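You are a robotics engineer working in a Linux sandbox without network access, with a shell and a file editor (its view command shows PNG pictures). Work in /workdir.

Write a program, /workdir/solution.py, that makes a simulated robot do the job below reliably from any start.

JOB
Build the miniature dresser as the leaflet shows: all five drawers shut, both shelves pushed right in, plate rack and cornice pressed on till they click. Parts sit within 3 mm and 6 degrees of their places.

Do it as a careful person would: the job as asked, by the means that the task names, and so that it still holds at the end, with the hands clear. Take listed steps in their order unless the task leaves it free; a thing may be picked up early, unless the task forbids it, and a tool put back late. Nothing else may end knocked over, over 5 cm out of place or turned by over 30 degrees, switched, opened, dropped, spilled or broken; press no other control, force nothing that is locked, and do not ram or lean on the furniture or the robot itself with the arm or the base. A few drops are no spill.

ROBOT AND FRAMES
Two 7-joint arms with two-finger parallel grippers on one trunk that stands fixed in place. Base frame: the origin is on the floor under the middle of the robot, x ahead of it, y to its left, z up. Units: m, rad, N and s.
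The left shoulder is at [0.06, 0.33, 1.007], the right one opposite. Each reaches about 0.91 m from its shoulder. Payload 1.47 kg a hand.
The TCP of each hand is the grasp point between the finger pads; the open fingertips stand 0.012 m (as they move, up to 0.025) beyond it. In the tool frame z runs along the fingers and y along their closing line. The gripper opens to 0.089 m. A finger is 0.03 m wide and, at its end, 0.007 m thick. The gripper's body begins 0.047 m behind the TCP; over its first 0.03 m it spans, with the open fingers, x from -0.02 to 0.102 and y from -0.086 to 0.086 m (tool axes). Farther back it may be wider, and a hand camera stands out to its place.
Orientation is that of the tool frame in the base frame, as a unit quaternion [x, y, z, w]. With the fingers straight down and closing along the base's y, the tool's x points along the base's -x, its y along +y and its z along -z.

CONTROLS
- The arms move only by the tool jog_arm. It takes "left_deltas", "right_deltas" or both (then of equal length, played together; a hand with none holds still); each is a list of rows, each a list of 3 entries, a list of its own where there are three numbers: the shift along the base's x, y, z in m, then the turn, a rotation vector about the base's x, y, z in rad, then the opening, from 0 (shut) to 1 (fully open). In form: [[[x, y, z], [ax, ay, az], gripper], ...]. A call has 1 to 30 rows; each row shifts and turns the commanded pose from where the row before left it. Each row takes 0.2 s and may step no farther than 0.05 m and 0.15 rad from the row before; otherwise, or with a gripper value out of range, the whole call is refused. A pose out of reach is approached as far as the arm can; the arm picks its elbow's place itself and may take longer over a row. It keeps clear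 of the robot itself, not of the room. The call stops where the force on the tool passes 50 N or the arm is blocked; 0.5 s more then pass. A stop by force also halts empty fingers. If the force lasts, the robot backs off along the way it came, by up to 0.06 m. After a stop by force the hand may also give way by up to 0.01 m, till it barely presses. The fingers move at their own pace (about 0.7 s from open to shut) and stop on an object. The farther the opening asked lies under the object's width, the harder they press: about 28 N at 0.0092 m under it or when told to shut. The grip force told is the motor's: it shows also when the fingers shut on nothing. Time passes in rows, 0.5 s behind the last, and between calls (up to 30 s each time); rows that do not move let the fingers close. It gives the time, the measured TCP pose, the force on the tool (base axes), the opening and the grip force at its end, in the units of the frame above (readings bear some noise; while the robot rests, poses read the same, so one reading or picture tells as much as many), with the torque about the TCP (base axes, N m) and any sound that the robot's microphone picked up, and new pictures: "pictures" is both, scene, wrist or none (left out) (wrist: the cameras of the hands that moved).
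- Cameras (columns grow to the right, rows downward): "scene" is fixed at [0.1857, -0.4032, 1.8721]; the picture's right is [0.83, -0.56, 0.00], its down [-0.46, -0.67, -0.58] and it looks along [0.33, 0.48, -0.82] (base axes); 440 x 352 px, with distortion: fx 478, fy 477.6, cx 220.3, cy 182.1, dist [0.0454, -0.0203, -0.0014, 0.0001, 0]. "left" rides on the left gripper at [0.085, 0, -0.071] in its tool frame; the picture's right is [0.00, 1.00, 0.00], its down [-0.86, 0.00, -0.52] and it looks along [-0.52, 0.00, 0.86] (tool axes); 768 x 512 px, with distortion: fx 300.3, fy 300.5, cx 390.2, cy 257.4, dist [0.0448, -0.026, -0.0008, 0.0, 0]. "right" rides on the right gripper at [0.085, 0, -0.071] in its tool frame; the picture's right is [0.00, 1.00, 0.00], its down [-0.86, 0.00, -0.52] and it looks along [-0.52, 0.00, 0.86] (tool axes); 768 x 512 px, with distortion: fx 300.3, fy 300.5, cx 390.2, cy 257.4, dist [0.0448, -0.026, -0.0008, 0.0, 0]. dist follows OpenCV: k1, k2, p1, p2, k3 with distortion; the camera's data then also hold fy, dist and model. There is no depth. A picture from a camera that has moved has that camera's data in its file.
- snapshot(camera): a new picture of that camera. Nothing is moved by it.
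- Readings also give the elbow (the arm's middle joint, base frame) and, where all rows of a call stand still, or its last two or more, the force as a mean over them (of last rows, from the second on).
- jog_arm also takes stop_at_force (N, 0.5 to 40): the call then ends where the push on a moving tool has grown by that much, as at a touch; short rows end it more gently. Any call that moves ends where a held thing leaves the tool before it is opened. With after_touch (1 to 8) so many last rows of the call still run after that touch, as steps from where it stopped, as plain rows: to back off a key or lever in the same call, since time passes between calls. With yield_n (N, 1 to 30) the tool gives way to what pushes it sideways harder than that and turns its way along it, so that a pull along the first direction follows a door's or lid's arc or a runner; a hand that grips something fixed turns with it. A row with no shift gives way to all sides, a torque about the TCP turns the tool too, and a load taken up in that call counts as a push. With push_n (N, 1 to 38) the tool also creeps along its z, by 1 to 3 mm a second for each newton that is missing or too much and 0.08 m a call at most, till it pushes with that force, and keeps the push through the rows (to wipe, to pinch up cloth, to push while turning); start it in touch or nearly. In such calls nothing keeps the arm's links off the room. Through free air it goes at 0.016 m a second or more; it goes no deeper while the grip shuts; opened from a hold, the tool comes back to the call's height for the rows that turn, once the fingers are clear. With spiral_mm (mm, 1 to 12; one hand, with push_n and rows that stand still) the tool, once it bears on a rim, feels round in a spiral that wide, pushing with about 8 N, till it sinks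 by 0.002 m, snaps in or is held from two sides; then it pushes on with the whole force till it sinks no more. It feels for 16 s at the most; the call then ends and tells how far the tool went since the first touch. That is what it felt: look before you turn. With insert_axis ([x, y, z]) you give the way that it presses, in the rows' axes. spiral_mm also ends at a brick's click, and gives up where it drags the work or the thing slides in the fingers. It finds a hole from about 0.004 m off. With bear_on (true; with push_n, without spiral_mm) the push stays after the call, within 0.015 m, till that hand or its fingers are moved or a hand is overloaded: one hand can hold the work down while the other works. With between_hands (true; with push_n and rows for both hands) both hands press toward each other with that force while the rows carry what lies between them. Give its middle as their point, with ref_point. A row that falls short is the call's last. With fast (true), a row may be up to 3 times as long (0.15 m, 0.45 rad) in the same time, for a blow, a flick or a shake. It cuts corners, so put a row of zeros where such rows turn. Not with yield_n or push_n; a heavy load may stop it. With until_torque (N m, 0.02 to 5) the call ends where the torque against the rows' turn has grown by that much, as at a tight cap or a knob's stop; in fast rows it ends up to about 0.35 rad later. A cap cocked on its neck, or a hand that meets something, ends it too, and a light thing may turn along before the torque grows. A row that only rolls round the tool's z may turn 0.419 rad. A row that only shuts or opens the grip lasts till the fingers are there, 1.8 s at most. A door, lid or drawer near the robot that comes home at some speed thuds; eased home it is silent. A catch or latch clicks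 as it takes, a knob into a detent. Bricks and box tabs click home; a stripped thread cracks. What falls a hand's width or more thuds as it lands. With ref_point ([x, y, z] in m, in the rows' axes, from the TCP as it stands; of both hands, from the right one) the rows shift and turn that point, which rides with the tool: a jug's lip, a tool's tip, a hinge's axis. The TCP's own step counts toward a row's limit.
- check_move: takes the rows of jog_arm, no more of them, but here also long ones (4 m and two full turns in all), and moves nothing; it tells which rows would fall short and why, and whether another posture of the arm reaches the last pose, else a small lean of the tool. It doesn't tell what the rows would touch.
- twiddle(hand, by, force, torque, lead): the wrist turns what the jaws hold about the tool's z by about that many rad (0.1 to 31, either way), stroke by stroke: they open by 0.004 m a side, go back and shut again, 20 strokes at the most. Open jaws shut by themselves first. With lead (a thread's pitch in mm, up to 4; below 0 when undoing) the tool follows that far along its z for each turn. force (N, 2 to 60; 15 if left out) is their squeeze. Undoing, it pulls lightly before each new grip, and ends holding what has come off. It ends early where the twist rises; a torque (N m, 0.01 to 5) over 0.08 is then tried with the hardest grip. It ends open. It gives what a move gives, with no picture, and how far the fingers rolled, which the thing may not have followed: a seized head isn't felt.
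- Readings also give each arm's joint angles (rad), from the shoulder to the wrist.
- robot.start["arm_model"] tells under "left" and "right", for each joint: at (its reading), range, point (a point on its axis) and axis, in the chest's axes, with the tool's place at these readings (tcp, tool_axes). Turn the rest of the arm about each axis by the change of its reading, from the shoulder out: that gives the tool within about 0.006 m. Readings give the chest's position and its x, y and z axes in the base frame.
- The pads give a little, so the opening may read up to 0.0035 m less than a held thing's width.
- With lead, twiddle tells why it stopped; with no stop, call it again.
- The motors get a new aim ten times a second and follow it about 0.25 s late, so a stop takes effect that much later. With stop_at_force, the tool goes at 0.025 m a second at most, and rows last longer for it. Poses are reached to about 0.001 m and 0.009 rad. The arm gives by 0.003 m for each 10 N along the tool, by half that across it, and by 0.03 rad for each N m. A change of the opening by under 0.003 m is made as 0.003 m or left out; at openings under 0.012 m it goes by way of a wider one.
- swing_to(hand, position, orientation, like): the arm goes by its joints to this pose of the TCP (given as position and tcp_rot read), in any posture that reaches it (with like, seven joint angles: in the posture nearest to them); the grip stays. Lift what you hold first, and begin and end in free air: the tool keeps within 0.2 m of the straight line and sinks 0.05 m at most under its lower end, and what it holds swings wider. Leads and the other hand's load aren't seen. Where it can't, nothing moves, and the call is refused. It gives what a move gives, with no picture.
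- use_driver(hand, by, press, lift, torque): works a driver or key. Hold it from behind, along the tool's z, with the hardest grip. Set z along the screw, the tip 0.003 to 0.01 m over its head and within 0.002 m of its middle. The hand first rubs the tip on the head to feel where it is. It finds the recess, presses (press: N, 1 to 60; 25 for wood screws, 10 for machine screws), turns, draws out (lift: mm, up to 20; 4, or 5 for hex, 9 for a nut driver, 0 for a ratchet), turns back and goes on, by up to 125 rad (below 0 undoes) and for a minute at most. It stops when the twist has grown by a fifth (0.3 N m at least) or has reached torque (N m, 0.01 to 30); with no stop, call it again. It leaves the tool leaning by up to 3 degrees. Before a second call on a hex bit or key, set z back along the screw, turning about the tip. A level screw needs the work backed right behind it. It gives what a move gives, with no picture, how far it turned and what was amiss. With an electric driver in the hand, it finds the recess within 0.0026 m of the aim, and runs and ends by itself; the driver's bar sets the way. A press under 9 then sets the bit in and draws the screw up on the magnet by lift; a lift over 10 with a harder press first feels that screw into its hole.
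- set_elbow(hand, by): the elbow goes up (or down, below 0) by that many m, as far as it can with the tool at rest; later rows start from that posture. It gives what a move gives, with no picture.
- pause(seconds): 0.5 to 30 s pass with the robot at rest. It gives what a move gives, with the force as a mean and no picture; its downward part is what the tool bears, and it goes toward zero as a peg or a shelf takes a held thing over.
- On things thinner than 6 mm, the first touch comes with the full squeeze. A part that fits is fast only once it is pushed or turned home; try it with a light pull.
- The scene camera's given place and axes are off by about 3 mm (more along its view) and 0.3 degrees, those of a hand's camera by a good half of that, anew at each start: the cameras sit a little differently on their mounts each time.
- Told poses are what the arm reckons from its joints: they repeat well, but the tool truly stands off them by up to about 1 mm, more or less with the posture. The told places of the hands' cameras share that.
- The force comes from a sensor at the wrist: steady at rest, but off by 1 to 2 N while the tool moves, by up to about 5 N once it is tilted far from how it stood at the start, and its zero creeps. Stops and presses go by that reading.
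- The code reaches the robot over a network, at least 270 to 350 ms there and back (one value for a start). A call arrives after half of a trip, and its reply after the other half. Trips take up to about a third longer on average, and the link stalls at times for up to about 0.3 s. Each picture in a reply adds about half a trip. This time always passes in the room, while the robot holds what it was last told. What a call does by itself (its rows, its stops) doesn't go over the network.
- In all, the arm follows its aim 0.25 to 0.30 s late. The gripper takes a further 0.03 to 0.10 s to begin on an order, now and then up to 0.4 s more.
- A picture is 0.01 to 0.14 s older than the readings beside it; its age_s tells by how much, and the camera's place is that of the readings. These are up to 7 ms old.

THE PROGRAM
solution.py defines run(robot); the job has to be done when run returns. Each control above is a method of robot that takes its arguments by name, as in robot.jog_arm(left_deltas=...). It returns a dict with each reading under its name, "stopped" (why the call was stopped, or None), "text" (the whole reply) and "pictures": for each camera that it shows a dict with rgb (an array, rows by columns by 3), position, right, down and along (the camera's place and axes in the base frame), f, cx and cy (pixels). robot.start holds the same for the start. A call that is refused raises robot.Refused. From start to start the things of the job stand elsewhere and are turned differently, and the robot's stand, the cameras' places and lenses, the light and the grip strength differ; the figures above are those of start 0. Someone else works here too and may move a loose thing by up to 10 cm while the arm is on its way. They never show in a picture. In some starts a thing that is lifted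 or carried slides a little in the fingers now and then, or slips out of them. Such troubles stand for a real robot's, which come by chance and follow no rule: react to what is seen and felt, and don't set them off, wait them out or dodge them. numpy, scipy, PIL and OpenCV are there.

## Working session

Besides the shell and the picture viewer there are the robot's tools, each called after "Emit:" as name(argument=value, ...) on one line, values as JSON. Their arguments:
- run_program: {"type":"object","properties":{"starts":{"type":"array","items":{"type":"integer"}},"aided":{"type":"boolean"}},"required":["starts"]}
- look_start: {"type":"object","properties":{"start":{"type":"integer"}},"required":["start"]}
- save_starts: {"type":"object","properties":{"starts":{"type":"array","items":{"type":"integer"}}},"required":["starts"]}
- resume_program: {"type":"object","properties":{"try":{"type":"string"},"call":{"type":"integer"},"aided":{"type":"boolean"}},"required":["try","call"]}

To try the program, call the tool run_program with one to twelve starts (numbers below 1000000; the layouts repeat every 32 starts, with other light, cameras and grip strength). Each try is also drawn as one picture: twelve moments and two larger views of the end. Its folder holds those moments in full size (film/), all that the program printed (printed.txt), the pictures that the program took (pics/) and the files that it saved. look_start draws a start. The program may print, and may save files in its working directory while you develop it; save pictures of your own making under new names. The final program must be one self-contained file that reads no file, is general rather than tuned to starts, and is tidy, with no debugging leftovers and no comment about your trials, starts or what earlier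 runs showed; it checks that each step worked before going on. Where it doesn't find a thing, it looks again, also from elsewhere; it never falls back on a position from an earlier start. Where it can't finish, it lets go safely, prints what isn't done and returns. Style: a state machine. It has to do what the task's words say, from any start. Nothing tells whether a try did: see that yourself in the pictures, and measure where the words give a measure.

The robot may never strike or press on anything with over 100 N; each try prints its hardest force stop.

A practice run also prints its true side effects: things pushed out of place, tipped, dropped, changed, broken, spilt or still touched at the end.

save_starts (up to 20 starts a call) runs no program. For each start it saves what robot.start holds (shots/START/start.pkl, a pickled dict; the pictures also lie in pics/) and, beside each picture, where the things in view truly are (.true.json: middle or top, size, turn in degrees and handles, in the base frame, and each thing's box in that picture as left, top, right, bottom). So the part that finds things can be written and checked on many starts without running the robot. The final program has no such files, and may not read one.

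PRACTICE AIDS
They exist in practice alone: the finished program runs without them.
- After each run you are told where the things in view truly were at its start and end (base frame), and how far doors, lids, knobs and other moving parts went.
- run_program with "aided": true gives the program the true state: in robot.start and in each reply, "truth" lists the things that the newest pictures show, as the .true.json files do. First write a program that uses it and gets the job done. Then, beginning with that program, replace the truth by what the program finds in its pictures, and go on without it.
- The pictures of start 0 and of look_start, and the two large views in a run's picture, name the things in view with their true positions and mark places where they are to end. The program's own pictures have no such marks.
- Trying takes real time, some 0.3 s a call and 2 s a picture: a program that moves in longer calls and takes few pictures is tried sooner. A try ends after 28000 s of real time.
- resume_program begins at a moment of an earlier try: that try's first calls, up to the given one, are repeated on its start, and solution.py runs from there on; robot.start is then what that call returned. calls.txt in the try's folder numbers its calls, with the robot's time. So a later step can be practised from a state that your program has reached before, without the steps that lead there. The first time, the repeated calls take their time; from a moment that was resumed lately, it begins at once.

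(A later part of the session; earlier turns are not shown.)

```bash
cd /workdir; cat src/80_choose.py
```

```text
# ---------------------------------------------------------------- choosing grips and places

BACK, LIFT = 0.045, 0.04
WIDER = np.array([6, 10, 16]) * MM
# For each kind, how far out of its slot it is lined up, and how far out it may be let go (mm).
STAND_OFF = {WIDE: 50, SMALL: 50, SHELF: 32, RACK: 12, CORNICE: 12}
LET_GO = {WIDE: (12, 17, 21), SMALL: (12, 17, 21), SHELF: (0, 6), RACK: (0,), CORNICE: (0,)}
# The room that the dresser takes, with what the fingers need about it and in front of it.
ZONE = Blocks.of((-82, 82, -112, 42, 0, 60))
# Where the left hand easily gets at the dresser's front and the right hand at its side.
HANDY = upright(0.61, 0.07, TABLE_TOP, -125 * DEG)


def by_cost(options):
    return sorted(options, key=lambda option: option.cost)


def changed(option, **changes):
    return SimpleNamespace(**{**vars(option), **changes})


def cheapest(options, key, count=1):
    """The options in the order of their costs, but only so many of those that have the same key."""
    met = collections.Counter()
    for option in by_cost(options):
        met[key(option)] += 1
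        if met[key(option)] <= count:
            yield option


def hand_room(obstacles, tools, openings):
    """The gap between the obstacles and the hand, for each tool pose at its opening."""
    room, mm = np.zeros(len(tools)), np.rint(openings / MM).astype(int)
    for opening in np.unique(mm):
        centres, radii = hand_balls(opening)
        room[mm == opening] = obstacles.clearance(placed(tools[mm == opening], centres), radii, 0.008)
    return room


def with_room(options, others, own, least=1.6 * MM):
    """The options in which the closed hand clears the other things all the way, and the open hand the part too.

    Each gets the opening that leaves the most room, and costs the more the less room there is.
    """
    if not options:
        return []
    tools, widths = np.array([option.tool for option in options]), np.array([option.width for option in options])
    room = hand_room(others, tools, widths)
    for end in (0, -1):
        kept = np.flatnonzero(room > least)
        carried = np.reshape([options[i].carried[end] for i in kept], (-1, 4, 4))
        room[kept] = np.minimum(room[kept], hand_room(others, carried, widths[kept]))
    kept = np.flatnonzero(room > least)
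    opened = np.array([np.min([hand_room(others + own, tools[kept] @ shift(z=-back), widths[kept] + more)
                               for back in (0, 0.02, BACK)], 0) for more in WIDER])
    return [changed(options[i], opening=widths[i] + more, cost=options[i].cost + 400 * max(0, 0.006 - free))
            for i, more, free in zip(kept, WIDER[opened.argmax(0)], np.minimum(room[kept], opened.max(0))) if free > least]


def pick_at(grip, tool, width, carried, slant, cost):
    return SimpleNamespace(grip=grip, tool=tool, width=width, carried=carried, slant=slant, cost=cost,
                           tools=[tool @ shift(z=-BACK), tool, *carried])


def scoops(part):
    """Picks for a rack that lies on its face, whose back panel the hand can't take level because of the table.

    The fingers close slantwise over an edge of the panel. As they rise, the rack tips up about its far edge until it lies flat
    between them.
    """
    if part.kind is not RACK or part.T[2, 1] < 0.9:
        return
    for grip in (grip for grip in RACK.grips if grip.width < 4 * MM and abs(grip.T[2, 2]) > 0.3):
        inward = EZ * np.sign(grip.T[2, 2])
        near, far = (np.array([0, y, 48 + along * inward[2]]) * MM for y, along in ((12.5, -48), (-14, 48)))
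        depth = ((apply(grip.T, [(x, 0, tip(grip.width)) for x in (-0.014, 0.014)]) - near) @ inward).max()
        axis = np.cross(EY, inward)

        def slanted(angle):
            width = (grip.width + depth * np.sin(angle)) / np.cos(angle)
            return turned_about(moved(grip.T, EY * (width - grip.width) / 2), near, axis * angle), width
        for angle in np.array([25, 35, 45, 55]) * DEG if 8 * MM < depth < 24 * MM else ():
            tool, width = slanted(angle)
            arc = [part.T @ turned_about(slanted(angle * (1 - share))[0], far, axis * angle * share) for share in (0.33, 0.67, 1)]
            yield pick_at(grip, part.T @ tool, width, [*arc, moved(arc[-1], EZ * LIFT)], (*grip.slant, angle), grip.cost + 2 * angle ** 2)


def leaning(azimuth, slant, roll):
    """The axes of a tool that points down, leaning toward an azimuth, rolled from closing level (degrees)."""
    return (turn(EZ * azimuth * DEG) @ turn(EY * (180 - slant) * DEG) @ turn(EZ * roll * DEG))[:3, :3]


def fingertips(spot, R, way, width):
    """The tool pose, with these axes, in which the fingertips meet a face at a spot as they move along a way."""
    corners = box(-0.014, 0.014, -width / 2 - 0.006, width / 2 + 0.006, tip(width), tip(width)) @ R.T
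    return pose(spot - corners[corners @ way > (corners @ way).max() - 0.5 * MM].mean(0), R)


def meetings(part, first, second, bench):
    """Poses of a part in which the left hand and the right one, at these grips, come from their own sides."""
    a, b = -first[:3, 2], -second[:3, 2]
    own = pose(R=axes(a + b + 1e-3 * first[:3, 0], a - b).T) @ pose(-part.shape.centre)
    spots = itertools.product(bench[0, 3] + np.array([0.1, 0.16]), (-0.15, -0.05, 0.05, 0.15, 0.25), TABLE_TOP + np.array([0.13, 0.19, 0.26]))
    turns = [turn(EZ * yaw * DEG) @ turn(EX * roll * DEG) @ turn(-EY * pitch * DEG)
             for yaw in (-35, 0, 35) for roll in (-35, 0, 35) for pitch in range(0, 360, 30)]
    return np.array([pose(spot) @ T @ own for spot in spots for T in turns])


class Chooser(Observer):
    """Chooses where things go, and by which hand and grip.

    An aim holds the poses through which a part goes to where it is let go. A pick and a drop are a grip with the
    tool's poses for taking the part and for following an aim.
    """

    def __init__(self, robot):
        super().__init__(robot)
        self.keep_clear, self.crowded, self.bad_sites = Blocks(), None, []

    def picks(self, part, skip=()):
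        options = [pick_at(grip, tool, grip.width, [moved(tool, EZ * LIFT)], grip.slant, grip.cost + 0.5 * (1 + tool[2, 2]))
                   for grip in part.kind.grips for tool in [part.T @ grip.T] if tool[2, 2] < 0.1]
        options = with_room([*options, *scoops(part)], self.room + self.blocks_of([part, *skip]), part.kind.blocks.at(part.T))
        return [changed(option, cost=option.cost + 1.5 * part.failed_grips.count(option.slant)) for option in options]

    def drops(self, part, aims, grips, least=1.6 * MM):
        found, others = [], self.room + self.blocks_of([part])
        for number, aim in enumerate(aims):
            options = []
            for grip in grips:
                tools = [T @ grip.T for T in aim.poses]
                if tools[-1][2, 2] < 0.2 and aim.dislike(grip.T) < np.inf:
                    options.append(SimpleNamespace(grip=grip, aim=aim, tool=tools[-1], width=grip.width, carried=tools[:-1],
                                                   slant=(grip.slant, number), cost=aim.cost + aim.dislike(grip.T),
                                                   tools=[*tools, tools[-1] @ shift(z=-BACK)]))
            found += with_room(options, others, part.kind.blocks.at(aim.poses[-1]), least)
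        return list(cheapest(found, lambda drop: id(drop.grip)))

    def reachable(self, hand, options, skip):
        """The options that an arm can follow, with its strain added to their costs. One of each slant is tried."""
        planner = self.planner(hand, skip=skip)
        strain = {option.slant: planner.postures(option.tools)[2].min(initial=np.inf) for option in cheapest(options, lambda o: o.slant)}
        return [changed(option, hand=hand, cost=option.cost + strain[option.slant]) for option in options if strain[option.slant] < np.inf]

    def with_way(self, option, part):
        """The option with the arm's way through it, or None."""
        way = self.planner(option.hand, skip=[part]).best(option.tools)
        return way and changed(option, way=way, cost=option.cost + 0.3 * way.cost)

    def holds(self, part, skip=()):
        """The picks that are within reach; for a part that is held, the one that it is held by."""
        if part.hand:
            grip = SimpleNamespace(T=inv(part.T), width=part.pinched, slant=None, cost=0.0)
            return [SimpleNamespace(grip=grip, hand=self.holder(part), slant=None, cost=0.0, opening=part.pinched + WIDER[1])]
        picks = self.picks(part, skip)
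        return [pick for hand in self.hands for pick in self.reachable(hand, picks, [part, *skip])]

    def direct(self, part, holds, aims):
        """The best move of a part to one of the aims by one hand, or None."""
        moves = []
        for hand in self.hands:
            own = {id(hold.grip): hold for hold in cheapest((hold for hold in holds if hold.hand is hand), lambda hold: id(hold.grip))}
            drops = self.drops(part, aims, [hold.grip for hold in own.values()], (0.4 if part.hand else 1.6) * MM)
            awkward = 1.5 * (hand is self.rig.right and part.kind in DRAWERS and aims[0].slot is not None)
            moves += [SimpleNamespace(pick=own[id(drop.grip)], drop=drop, meeting=None, cost=own[id(drop.grip)].cost + drop.cost + awkward)
                      for drop in self.reachable(hand, drops, [part])]
        tried = (self.worked_out(part, move) for move in cheapest(moves, lambda move: (move.pick.hand, move.pick.slant)))
        return min(itertools.islice(filter(None, tried), 5), key=lambda move: move.cost, default=None)

    def worked_out(self, part, move):
        """The move with the arms' ways, or None."""
        pick, drop = move.pick if part.hand else self.with_way(move.pick, part), self.with_way(move.drop, part)
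        return pick and drop and changed(move, pick=pick, drop=drop, cost=move.cost + pick.cost - move.pick.cost + drop.cost - move.drop.cost)

    def relayed(self, part, holds, aims):
        """The best move of a part to one of the aims in which one hand gives it to the other, or None."""
        def place(option):
            return (option.slant, *np.rint(option.grip.T[:3, 3] / 0.015))

        drops, moves = self.drops(part, aims, part.kind.grips), []
        for giver in self.hands:
            gives = list(cheapest((hold for hold in holds if hold.hand is giver), place))
            takes = list(cheapest(self.reachable(self.rig.other(giver), drops, [part]), place)) if gives else []
            if takes:
                moves += self.pairs(part, gives, takes)
        for move in itertools.islice(cheapest(moves, lambda move: (move.pick.slant, move.drop.grip.slant)), 20):
            move = self.worked_out(part, move)
            meeting = move and self.meeting(part, move)
            if meeting:
                return changed(move, meeting=meeting)
        return None

    def pairs(self, part, gives, takes):
        """Moves made of a pick and a drop whose hands fit on the part together."""
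        A, B = (np.array([option.grip.T for option in side]) for side in (gives, takes))
        tips, bodies = (np.linalg.norm(placed(A, [EZ * z]) - placed(B, [EZ * z])[:, 0], axis=2) for z in (0.01, -0.12))
        cost = np.add.outer([give.cost for give in gives], [take.cost + take.grip.cost for take in takes]) + 20 * np.maximum(0, 0.2 - bodies)
        cost[(tips < 0.25 * part.shape.half.max() + 0.015) | (bodies < 0.13)] = np.inf
        moves = []
        for i in np.argsort(cost.min(1))[:60]:
            give = gives[i]
            giver = sum((hand_shape(width).at(A[i] @ shift(z=-back), 1 * MM) for width, back in (
                (give.grip.width, 0), (give.grip.width + WIDER[1], 0), (give.grip.width + WIDER[1], BACK))), Blocks())
            options = [SimpleNamespace(drop=takes[j], pick=give, tool=B[j], width=takes[j].grip.width, carried=[B[j]], cost=cost[i, j])
                       for j in np.argsort(cost[i])[:200 if len(gives) < 5 else 25] if cost[i, j] < np.inf]
            moves += with_room(options, giver, part.kind.blocks)
        return moves

    def meeting(self, part, move):
        """The ways of the giving and the taking arm to where they meet, or None."""
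        (giver, give), (taker, take) = sides = [(option.hand, option.grip) for option in (move.pick, move.drop)]
        poses = meetings(part, *(grip.T for _, grip in sorted(sides, key=lambda side: side[0].name)), self.bench.T)
        cost = 8 * (poses[:, 2, 3] - TABLE_TOP) + 0.5 * (1 - poses[:, 2, 2])
        for hand, grip in sides:
            tools = poses @ grip.T
            arm = tools[:, :3, 3] - 0.27 * tools[:, :3, 2] - hand.arm.shoulder
            length = np.linalg.norm(arm, axis=1)
            cost += ((length - 0.5) / 0.12) ** 2 + 1 - (arm * tools[:, :3, 2]).sum(1) / length + 3 * np.maximum(0, tools[:, 2, 2])
        poses, obstacles, found = poses[np.argsort(cost)[:400]], self.room + self.blocks_of([part]), []
        for (centres, radii), T in ((part.kind.balls, np.eye(4)), *((hand_balls(round(grip.width / MM) + 10), grip.T @ shift(z=-back))
                                                                  for _, grip in sides for back in (0, BACK))):
            poses = poses[obstacles.clearance(placed(poses @ T, centres), radii, 0.03) > 0.022]
        for T in poses[:60]:
            first = self.planner(giver, skip=[part], mate=Blocks()).best([T @ give.T, T @ give.T @ shift(z=-BACK)])
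            mate = first and giver.blocks(first.first) + giver.blocks(first.last)
            second = first and self.planner(taker, skip=[part], mate=mate).best([T @ take.T @ shift(z=-BACK), T @ take.T], move.drop.way.first)
            if second:
                found.append(SimpleNamespace(giving=first, taking=second, cost=first.cost + second.cost + 8 * T[2, 3]))
            if len(found) == 8:
                break
        return min(found, key=lambda meeting: meeting.cost, default=None)

    def slot_aims(self, slot):
        """What is pressed on is best held from above at its middle. What slides in has to have the camera in front of it."""
        def dislike(grip):
            if slot.pressed:
                return 1 + grip[2, 2] + 20 * abs(grip[0, 3])
            return 3 * max(0, 0.4 - grip[1, 2]) if apply(grip, MOUNT[:3, 3])[1] < -0.015 else np.inf

        start = STAND_OFF[slot.kind] * MM
        hover = moved(slot.out(start + 0.02), EZ * (0.0 if slot.kind is SHELF else 0.02))
        return [SimpleNamespace(poses=[self.dresser.T @ T for T in (hover, slot.out(start), slot.out(left * MM))],
                                slot=slot, left=left * MM, cost=left / 12, dislike=dislike) for left in LET_GO[slot.kind]]

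    def table_aim(self, T, cost=0.0):
        return SimpleNamespace(poses=[moved(T, EZ * LIFT), T], slot=None, cost=cost, dislike=lambda grip: 0.0)

    def spot_aims(self, part, site, rests=None):
        """Aims at free places on the table. The first ones leave the part turned most nearly as it is needed."""
        rests = rests or part.kind.rests[1 if part.kind is RACK else 0:]
        grid = list(itertools.product(np.arange(0.08, 0.28, 0.035), np.arange(-0.55, -0.07, 0.035)))
        points = part.shape.centre + part.shape.half * np.array(list(itertools.product((-1, 0, 1), repeat=3)))
        taken = self.fixtures + self.blocks_of([part]) + self.keep_clear + (Blocks() if part is self.dresser else ZONE.at(site))
        aims = []
        for rest, yaw in itertools.product(rests, np.arange(-90, 270, 45) * DEG):
            poses = np.array([self.bench.T @ upright(x, y, 0, yaw) @ rest for x, y in grid])
            spots = placed(poses, points)
            room = np.where(self.over_table(spots, 0.025).all(1), taken.clearance(spots, np.zeros(len(points)), 0.07), 0)
            cost = (40 * (0.07 - room) + 4 * np.linalg.norm(poses[:, :2, 3] - HANDY[:2, 3], axis=1) + 0.5 * gap(poses[0], site)[1]
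                    + 3 * (1 - rest[2, 2]) + 2 * rest[2, 1])
            for T in part.old_places:
                cost += 6 * (np.linalg.norm(poses[:, :3, 3] - T[:3, 3], axis=1) < 0.04) * (gap(poses[0], T)[1] < 25 * DEG)
            aims += [self.table_aim(poses[i], cost[i]) for i in np.argsort(cost)[:2] if room[i] > 0.018]
        return by_cost(aims)

    def dump(self, part):
        """The way to bring a held part down to a free place with the tool upright, however the part then lies; or None."""
        hand, hanging = self.holder(part), pose(R=leaning(0, 0, 0)) @ part.T
        rest = moved(hanging, EZ * (2 * MM - min(apply(hanging, part.kind.corners)[:, 2].min(), -tip(0) - 2 * MM)))
        others, planner = self.fixtures + self.blocks_of([part]), self.planner(hand)
        paths = (np.array(aim.poses) @ inv(part.T) for aim in self.spot_aims(part, HANDY, [rest]))
        free = (tools for tools in paths if hand_room(others, tools, np.full(2, part.pinched + WIDER[1])).min() > 5 * MM)
        return next(filter(None, map(planner.best, free)), None)

    def blockers(self, zone):
        """The loose parts that lie in a zone."""
        return [part for part in self.others(self.dresser) if not part.hand
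                and zone.distance(apply(part.T, part.kind.balls[0])).min(initial=1) < 4 * MM]

    def clear_way_to(self, part):
        """Marks the room that a hand needs to take a part, so that its neighbours get moved out of it."""
        holds = by_cost(self.holds(part, self.others(part)))[:300]
        if not holds:
            self.lose(part)
            raise Trouble(f"no hand can take the {part.kind.name}")
        crowding = hand_room(self.blocks_of([part]), np.array([pick.tool for pick in holds]), np.array([pick.opening for pick in holds]))
        pick = holds[np.argmin([pick.cost for pick in holds] - 100 * crowding)]
        self.keep_clear, self.crowded = sum((hand_shape(pick.opening).at(T, 0.008) for T in pick.tools), Blocks()), part

    def stands(self):
        return not self.dresser.hand and self.dresser.T[2, 2] > 0.998 and abs(self.dresser.T[2, 3] - self.bench.T[2, 3]) < 4 * MM

    def site(self):
        """The best pose for the dresser; its own one if that is good enough."""
        dresser, standing = self.dresser, self.stands()
        poses = [upright(x, y, self.bench.T[2, 3], yaw) for x in np.arange(0.56, 0.7, 0.015) for y in np.arange(0.0, 0.3, 0.02)
                 for yaw in np.arange(-145, -104, 10) * DEG]
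        poses = np.array(poses + [dresser.T] * bool(standing))
        away = inv(HANDY) @ poses
        cost = (np.hypot(away[:, 0, 3], away[:, 1, 3]) / 0.045) ** 2 + (np.arctan2(away[:, 1, 0], away[:, 0, 0]) / (12 * DEG)) ** 2
        cost[-1] -= standing * (2 + 3 * len(self.fitted))
        inside = np.array(list(itertools.product(np.linspace(-0.075, 0.075, 7), np.linspace(-0.105, 0.035, 7), [0.012])))
        spots = placed(poses, inside)
        cost += 100 * (self.fixtures.clearance(spots, np.zeros(len(inside))) < 0.004)
        cost += 100 * (self.keep_clear.clearance(placed(poses, dresser.kind.balls[0][::4]), dresser.kind.balls[1][::4]) < 0.008)
        cost += 100 * ~self.over_table(placed(poses, [(-0.045, -0.075, 0), (0.045, -0.075, 0)]), 0).all(1)
        for T in self.bad_sites:
            cost += 30 * (np.linalg.norm(poses[:, :3, 3] - T[:3, 3], axis=1) < 0.03)
        for part in self.others(dresser):
            if not part.hand:
                room = part.kind.bulk.at(part.T).clearance(spots, np.zeros(len(inside)), 0.1)
                cost += (10 if part.kind is RACK else 3) * ((room < 0.012) + np.maximum(0, 1 - room / (0.1 if part.kind is RACK else 0.04)) / 2)
        return poses[cost.argmin()]

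    def misfit(self, part, slot):
        """How far out of a slot a part is, how far aside from its way, and by what angle it is turned."""
        T = inv(self.dresser.T) @ self.where(part)
        off = apply(T, slot.nose) - apply(slot.seat, slot.nose)
        left = -off @ slot.way
        return left.max(), np.linalg.norm(off + np.outer(left, slot.way), axis=1).max(), gap(T, slot.seat)[1]

    def best_touch(self, hands, options, way, run_up, mate=None):
        """The best way to bring the fingertips along a way to a spot, or None.

        An option is a cost, the spot, the tool's axes and its opening, all in the dresser's frame.
        """
        frame, found = self.dresser.T, []
        offsets = [EZ * up - way * back for up, back in ((0.01, run_up + 0.025), (0, run_up + 0.008), (0, 0))]
        touches = [SimpleNamespace(tools=[frame @ moved(T, by) for by in offsets], frame=frame, opening=width, cost=cost, slant=R.tobytes())
                   for cost, spot, R, width in options for T in [fingertips(spot, R, way, width)]]
        tools, openings = np.array([touch.tools for touch in touches]), np.array([touch.opening for touch in touches])
        for hand in hands:
            planner = self.planner(hand, mate=mate)
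            room = np.min([hand_room(planner.obstacles, tools[:, i], openings) + allowed for i, allowed in enumerate((0, 0, 0.004))], 0)
            free = (changed(touch, cost=touch.cost + 150 * max(0, 0.008 - gap)) for touch, gap in zip(touches, room) if gap > 1 * MM)
            ways = ((touch, planner.best(touch.tools)) for touch in cheapest(free, lambda touch: touch.slant, 2))
            found += itertools.islice((changed(touch, hand=hand, way=way, cost=touch.cost + 0.5 * way.cost) for touch, way in ways if way), 10)
        return min(found, key=lambda touch: touch.cost, default=None)

    def push(self, slot, hands):
        """The best way to push a drawer or a shelf home with the fingertips, or None."""
        top, out = slot.kind.shape.high[2], self.fitted[slot]
        options = [(abs(slant - 45) / 10, apply(slot.seat, (0, 0, min(0.6 * top, top - 7 * MM))), leaning(90, slant, roll), 0.014)
                   for slant in (30, 45, 60, 75) for roll in (0, 180)]
        self.fit(slot, None)
        push = self.best_touch(hands, options, slot.way, max(0, out))
        self.fit(slot, out)
        return push

    def clasp(self, hands, middle=0.0, mate=None):
        """The best way to grip the top of the rack or the cornice from front and back, or None."""
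        top = max(self.fitted, key=lambda slot: slot.seat[2, 3] + slot.kind.shape.high[2])
        bounds = top.kind.shape
        spot, width = apply(top.out(self.fitted[top]), (0, bounds.centre[1], bounds.high[2] - 0.012)), 2 * bounds.half[1]
        options = [(slant / 40 + 30 * abs(x - middle), spot + EX * x, leaning(azimuth, slant, roll), width + WIDER[2])
                   for azimuth in (0, 180) for slant in (0, 15, 30, 45) for roll in (0, 180) for x in (-0.04, -0.02, 0, 0.02, 0.04)]
        clasp = self.best_touch(hands, options, -EZ, 0.012, mate)
        return clasp and changed(clasp, width=width)

    def taken_by(self, option):
        """The room that an arm takes along a drop or a push."""
        hand, way = option.hand, option.way
        return sum((hand_shape(option.opening).at(T) for T in option.tools), hand.blocks(way.first) + hand.blocks(way.last))

    def brace(self, slot, work):
        """The best way for one hand to hold the dresser while the other does a drop or a push at a slot; or None.

        On the bare base the shut fingers bear. Once the rack is on, they grip the top.
        """
        hands, middle, mate = [self.rig.other(work.hand)], slot.seat[0, 3], self.taken_by(work).at(np.eye(4), 3 * MM)
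        if any(other.pressed for other in self.fitted):
            return self.clasp(hands, middle, mate)
        options = [(slant / 40 + 20 * abs(x - middle), np.array([x, 0.004, BASE.shape.high[2]]), leaning(azimuth, slant, roll), 0.0)
                   for azimuth in range(-30, 211, 30) for slant in (20, 35, 50, 62) for roll in (0, 90, 180, 270)
                   for x in (-0.04, -0.02, 0, 0.02, 0.04)]
        brace = self.best_touch(hands, options, -EZ, 0, mate)
        return brace and changed(brace, width=None)
```

```bash
cd /workdir; cat src/85_handle.py
```

```text
# ---------------------------------------------------------------- handling parts

GUARD, BEAR, PRESS = 14, 9, 28
# How far the arm gives for each newton, and how much of that it gives outward when it presses down.
GIVE, OUTWARD = 0.55 * MM, 0.3
# How far aside of its way, in the two directions across it, a part is led in at each attempt.
ATTEMPTS = np.array([(0, 0), (0, 0), (0, 0.8), (0, -0.8)]) * MM


class Handler(Chooser):
    """Carries out the chosen moves, and checks each by sight and by feel.

    A step that finds things lying otherwise than believed does nothing more and returns False, to be chosen anew.
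    """

    def __init__(self, robot):
        super().__init__(robot)
        self.ways_out, self.clicked = {}, set()

    def enter(self, hand, T, way_out):
        """Moves gently into a tight place, and notes the way out of it and the opening for that."""
        self.ways_out[hand] = way_out, hand.asked
        self.jog(hand, [T], 0.005, stop_at_force=GUARD)

    def relax(self, hand):
        """Takes the strain off an arm that presses on something."""
        for _ in range(2):
            if not near(hand.aim, hand.T, 1.5, 1):
                self.jog(hand, [hand.T], 0.006)

    def leave(self, hand):
        if hand in self.ways_out:
            self.relax(hand)
            way_out, opening = self.ways_out.pop(hand)
            if opening > hand.asked and not self.load(hand):
                self.rig.grip(hand, opening)
            self.jog(hand, way_out, 0.008)

    def close(self, hand, least, most, name):
        """Closes the fingers, which must then hold something of such a width."""
        self.rig.grip(hand, 0)
        if not max(least - 3 * MM, least / 2) < hand.width < most + 3 * MM:
            raise Trouble(f"the {hand.name} hand didn't get hold of the {name}")

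    def let_go(self, hand, part, opening):
        self.relax(hand)
        part.T, part.hand, part.tries = self.where(part), None, 0
        self.ways_out[hand] = [hand.T @ shift(z=-BACK)], opening
        self.leave(hand)

    def bear(self, hand, force):
        """Presses down step by step, keeping the tool over its spot, until the force has grown by so much."""
        spot, before = hand.T[:3, 3], hand.force[2]
        down = OUTWARD * unit((hand.arm.shoulder - spot) * (1, 1, 0)) - EZ
        for _ in range(8):
            missing, aside = force - (hand.force[2] - before), (spot - hand.T[:3, 3]) * (1, 1, 0)
            if (missing < 2 and np.linalg.norm(aside) < 1.2 * MM) or spot[2] - hand.T[2, 3] > 0.014:
                break
            self.jog(hand, [moved(hand.aim, aside + down * GIVE * min(missing, 11))], 0.003)

    def refresh(self, part, view):
        """Fits a lying part and its neighbours to a view. Tells whether the part is nearly as it was believed."""
        believed = part.T
        self.notice(view, [part])
        if not self.track(part, view):
            self.ghosts.append((part.plain, part.T))
            self.lose(part)
            raise Trouble(f"the {part.kind.name} isn't where it was")
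        self.weigh_facing(part, [view])
        self.settle(part)
        for other in self.others(part):
            close = not other.hand and other.kind.bulk.at(other.T).distance(apply(part.T, part.shape.corners())).min() < 0.05
            if close and view.shows(apply(other.T, other.shape.corners()), [part]).mean() > 0.6 and self.track(other, view):
                self.settle(other)
        return near(believed, part.T, 6, 6)

    def inspect(self, part, view):
        """Fits a held part to a view. Tells whether it is nearly as it was believed."""
        believed = part.T
        self.notice(view)
        if not self.track(part, view):
            raise Trouble(f"the {part.kind.name} doesn't show in the {part.hand} hand")
        self.weigh_facing(part, [view])
        return near(believed, part.T, 4, 5)

    def study(self, part):
        """Takes a close, low look at a lying part, from one end or the other."""
        side = heading(part.T[:, 1] + part.T[:, 2]) / DEG + (30, 150, -60)[part.looks % 3]
        part.looks += 1
        distance = 0.14 + part.shape.half.max()
        view = self.look(apply(part.T, part.shape.corners()), sights(side, 30, distance) + sights(side + 180, 30, distance), [part])
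        if view:
            self.refresh(part, view)

    def take(self, part, pick):
        """Grips a lying part and lifts it."""
        hand, believed = pick.hand, part.T
        self.begin(hand, pick.way, pick.opening)
        if not self.refresh(part, self.snap(hand)):
            return False
        if part.facing < DECIDED and part.looks < 3:
            self.study(part)
            return False
        approach, tool, *carried = (part.T @ inv(believed) @ T for T in pick.tools)
        others = self.room + self.blocks_of([part])
        part.failed_grips.append(pick.slant)
        if hand_room(others, np.array([tool, tool, blend(approach, tool, 0.5)]), np.array([pick.width, pick.opening, pick.opening])).min() < 0.3 * MM:
            return False
        self.jog(hand, [approach, blend(approach, tool, 0.4)], 0.01)
        self.enter(hand, tool, [approach])
        self.close(hand, pick.grip.width, pick.width, part.kind.name)
        part.old_places.append(part.T)
        part.T, part.hand, part.pinched = inv(pick.grip.T), hand.name, pick.grip.width
        self.ways_out[hand] = carried[-1:], pick.opening
        self.jog(hand, carried, 0.006)
        del self.ways_out[hand]
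        self.rig.grip(hand, 0)
        self.check(hand)
        self.inspect(part, self.snap(hand))
        part.failed_grips.pop()
        return True

    def hand_over(self, part, move):
        giver, taker, meeting = move.pick.hand, move.drop.hand, move.meeting
        self.travel(giver, meeting.giving)
        believed = part.T
        if not self.inspect(part, self.snap(giver)):
            return False
        self.begin(taker, meeting.taking, move.opening)
        self.check(giver)
        self.inspect(part, self.snap(taker))
        if not near(believed, part.T, 7, 7):
            return False
        tool = self.where(part) @ move.drop.grip.T
        self.jog(taker, [tool @ shift(z=-BACK), tool @ shift(z=-0.6 * BACK)], 0.01)
        self.enter(taker, tool, [tool @ shift(z=-BACK)])
        self.close(taker, move.width, move.width, part.kind.name)
        del self.ways_out[taker]
        self.ways_out[giver] = [giver.T @ shift(z=-BACK)], part.pinched + WIDER[1]
        part.T, part.hand, part.pinched = inv(move.drop.grip.T), taker.name, move.width
        self.leave(giver)
        self.check(taker)
        self.inspect(part, self.snap(taker))
        return True

    def set_down(self, part, drop):
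        hand, (hover, T) = drop.hand, drop.aim.poses
        self.travel(hand, drop.way)
        if not self.inspect(part, self.snap(hand)) or self.gone:
            return False
        self.jog(hand, [hover @ inv(part.T), moved(T, EZ * 0.012) @ inv(part.T)], 0.01)
        self.enter(hand, moved(T, -EZ * 0.7 * MM) @ inv(part.T), [hover @ inv(part.T)])
        self.let_go(hand, part, drop.opening)
        self.refresh(part, self.snap(hand))
        return True

    def put_down(self, part):
        """Lets go of a held part just over the table, however it then lies."""
        hand, way = self.holder(part), self.dump(part)
        if way:
            with contextlib.suppress(Blocked):
                self.travel(hand, way)
        lowest = min(apply(self.where(part), part.kind.corners)[:, 2].min(), hand.T[2, 3] - tip(0) - 2 * MM)
        self.touch(hand, moved(hand.T, EZ * (self.bench.T[2, 3] + 1 * MM - lowest)), 6, 0.005)
        self.let_go(hand, part, part.pinched + WIDER[1])
        self.lose(part)

    def slot_sights(self, slot, sides=(-40, 40)):
        ahead = heading(self.dresser.T[:, 1]) / DEG
        return [sight for side in sides for sight in sights(ahead + side, 25, 0.16 + slot.kind.shape.half[0], 20)]

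    def watch(self, hand, part, drop):
        """Brings a hand to where it sees a part go into its slot. Tells whether it did."""
        slot = drop.aim.slot
        points = np.vstack([apply(self.dresser.T @ slot.out(out), slot.nose) for out in (STAND_OFF[slot.kind] * MM, slot.free + 2 * MM)])
        return bool(self.arrive(lambda: self.vantage(hand, points, self.slot_sights(slot), [part], self.taken_by(drop),
                                                     hand_shape(drop.width).at(drop.tools[1]))))

    def spot_dresser(self, view):
        if not self.dresser or not self.track(self.dresser, view):
            if self.dresser:
                self.lose(self.dresser)
            raise Trouble("the dresser isn't where it was")

    def close_in(self, touch):
        """Brings the fingertips to just before a spot on the dresser. Gives the tool's pose at that spot."""
        self.spot_dresser(self.snap(touch.hand))
        if not near(touch.frame, self.dresser.T, 9, 5):
            self.settle(self.dresser)
            raise Trouble("the dresser has moved")
        hover, start, end = (self.dresser.T @ inv(touch.frame) @ T for T in touch.tools)
        self.enter(touch.hand, start, [start, hover])
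        return end

    def lay_on(self, touch):
        """Brings a hand onto the dresser's top, and grips that if the touch has a width."""
        self.jog(touch.hand, [self.close_in(touch)], 0.004, stop_at_force=GUARD)
        if touch.width:
            self.close(touch.hand, touch.width, touch.width, "dresser")

    def hold_down(self, slot, work):
        """Has the other hand hold the dresser, so that it neither slides nor tips. Tells whether it does."""
        brace = self.arrive(lambda: self.brace(slot, work))
        if brace:
            self.lay_on(brace)
            self.bear(brace.hand, BEAR / 2 if brace.width else BEAR)
        return bool(brace)

    def measure(self, part, watcher=None):
        """Fits a held part and the dresser together in new pictures. Its own hand's camera places the dresser."""
        hand, dresser = self.holder(part), self.dresser
        views = [self.snap(hand)]
        self.check(hand)
        self.inspect(part, views[0])
        self.spot_dresser(views[0])
        if watcher:
            view, seen = self.snap(watcher), dresser.at(dresser.T)
            self.parts[self.parts.index(dresser)] = seen
            agrees = self.track(seen, view) and near(seen.T @ pose(dresser.shape.centre), dresser.T @ pose(dresser.shape.centre), 5, 1.5)
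            self.parts[self.parts.index(seen)] = dresser
            view.camera = dresser.T @ inv(seen.T) @ view.camera
            if agrees and self.track(part, view):
                self.weigh_facing(part, [view])
                views.append(view)
        refine([part, dresser], views, [self.leeway(part, 1.5, 1.5), self.leeway(dresser, 1, 1)], self.parts, wobble=0.6 * MM)

    def tool_for(self, part, slot, out, aside=(0, 0)):
        """The tool's pose that puts a held part so far out of its slot, and so far aside from its way."""
        return self.dresser.T @ moved(slot.out(out), EX * aside[0] + np.cross(EX, slot.way) * aside[1]) @ inv(part.T)

    def line_up(self, part, slot, watcher):
        for _ in range(5):
            T = self.tool_for(part, slot, STAND_OFF[slot.kind] * MM)
            if not near(T, self.holder(part).T, 60, 12):
                break
            self.jog(self.holder(part), [T], 0.006)
            self.measure(part, watcher)
            _, aside, angle = self.misfit(part, slot)
            if aside < 1.5 * MM and angle < 1.2 * DEG:
                return
        raise Trouble(f"the {slot.name} can't be lined up")

    def lead_in(self, part, drop, watcher, aside):
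        """Leads a part that is lined up into its slot. Tells whether it went in; if not, it is drawn back."""
        hand, slot = drop.hand, drop.aim.slot
        self.ways_out[hand] = [self.tool_for(part, slot, STAND_OFF[slot.kind] * MM)], drop.opening
        self.jog(hand, [self.tool_for(part, slot, slot.free + 3 * MM, aside)], 0.003)
        self.touch(hand, self.tool_for(part, slot, slot.free - 5 * MM, aside), 6)
        self.measure(part, watcher)
        out, off, angle = self.misfit(part, slot)
        went_in = out < slot.free - 2.5 * MM and off < 3 * MM and angle < 5 * DEG
        if went_in and not slot.pressed:
            if self.touch(hand, moved(hand.aim, self.dresser.T[:3, :3] @ slot.way * (out - drop.aim.left)), GUARD, 0.003):
                self.measure(part, watcher)
                went_in = self.misfit(part, slot)[0] < drop.aim.left + 7 * MM
        if not went_in:
            self.leave(hand)
        return went_in

    def mount(self, part, drop):
        """Brings a held part into its slot and lets it go, while the other hand holds the dresser or watches."""
        hand, slot, helper = drop.hand, drop.aim.slot, self.rig.other(drop.hand)
        self.travel(hand, drop.way)
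        self.measure(part)
        if self.gone or not near(self.tool_for(part, slot, STAND_OFF[slot.kind] * MM), drop.tools[1], 8, 5):
            return False
        drop.way = self.planner(hand, skip=[part]).best(drop.tools, hand.q) or drop.way
        if not slot.pressed and self.hold_down(slot, drop):
            watcher = helper if slot.kind is SHELF else None
        else:
            watcher = helper if self.watch(helper, part, drop) else None
        clicks = self.rig.clicks
        for aside in ATTEMPTS:
            self.line_up(part, slot, watcher)
            try:
                if self.lead_in(part, drop, watcher, aside):
                    break
            except Trouble:
                if part not in self.parts:
                    self.fit(slot, slot.free / 2)
                raise
        else:
            part.facing = 0
            raise Trouble(f"the {slot.name} doesn't go in")
        if slot.pressed:
            self.press(hand, slot, clicks)
        self.parts.remove(part)
        self.fit(slot, drop.aim.left)
        self.let_go(hand, part, drop.opening)
        self.leave(helper)
        self.settle(self.dresser)
        return True

    def press(self, hand, slot, clicks):
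        """Presses on a gripped part; harder, if no click has been heard beyond so many."""
        self.bear(hand, PRESS)
        if self.rig.clicks == clicks:
            self.bear(hand, 10)
        if self.rig.clicks > clicks:
            self.clicked.add(slot)

    def press_again(self, slot):
        clasp = self.arrive(lambda: self.clasp(self.hands))
        if not clasp:
            raise Trouble(f"the {slot.name} can't be gripped for a press")
        self.lay_on(clasp)
        self.press(clasp.hand, slot, self.rig.clicks)
        self.leave(clasp.hand)

    def push_home(self, slot, braced):
        push = self.arrive(lambda: self.push(slot, self.hands))
        if not push:
            raise Trouble(f"the {slot.name} can't be reached for a push")
        if braced:
            self.hold_down(slot, push)
        self.touch(push.hand, moved(self.close_in(push), self.dresser.T[:3, :3] @ slot.way * (2 + 2 * braced) * MM), GUARD, 0.003)
        self.fit(slot, 0.0)
        self.leave(push.hand)
        self.leave(self.rig.other(push.hand))

    def gauge(self, slot, view):
        """How far out of its slot a view shows a part, or None if it doesn't show there."""
        rest = Part(assembled({other: out for other, out in self.fitted.items() if other is not slot}), self.dresser.T)
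        others, outs = [rest, *self.others(self.dresser)], np.arange(-1 * MM, slot.free, 1.5 * MM)
        trials = [Part(slot.kind, rest.T @ slot.out(out)) for out in outs]
        part = trials[np.argmax([support(trial, [view], others, 1.5) for trial in trials] - np.abs(outs - self.fitted[slot]))]
        play = spread(np.where(slot.way != 0, 2, 0.3), (0.5, 1, 0.3) if slot.pressed else (0.5, 0.3, 1))
        refine([part, rest], [view], [play, self.leeway(self.dresser, 1, 1)], others)
        votes = colour_votes(part, view, others)
        if rating(part, [view], others) < SEEN or votes.sum() < 0:
            return None
        return ((apply(slot.seat, slot.nose) - apply(inv(rest.T) @ part.T, slot.nose)) @ slot.way).max()

    def view_slot(self, slot, sides):
        view = self.look(apply(self.dresser.T @ slot.seat, slot.kind.shape.corners()), self.slot_sights(slot, sides), [self.dresser])
        if not view:
            raise Trouble(f"the {slot.name} can't be looked at")
        self.notice(view, [self.dresser])
        self.spot_dresser(view)
        return view
```

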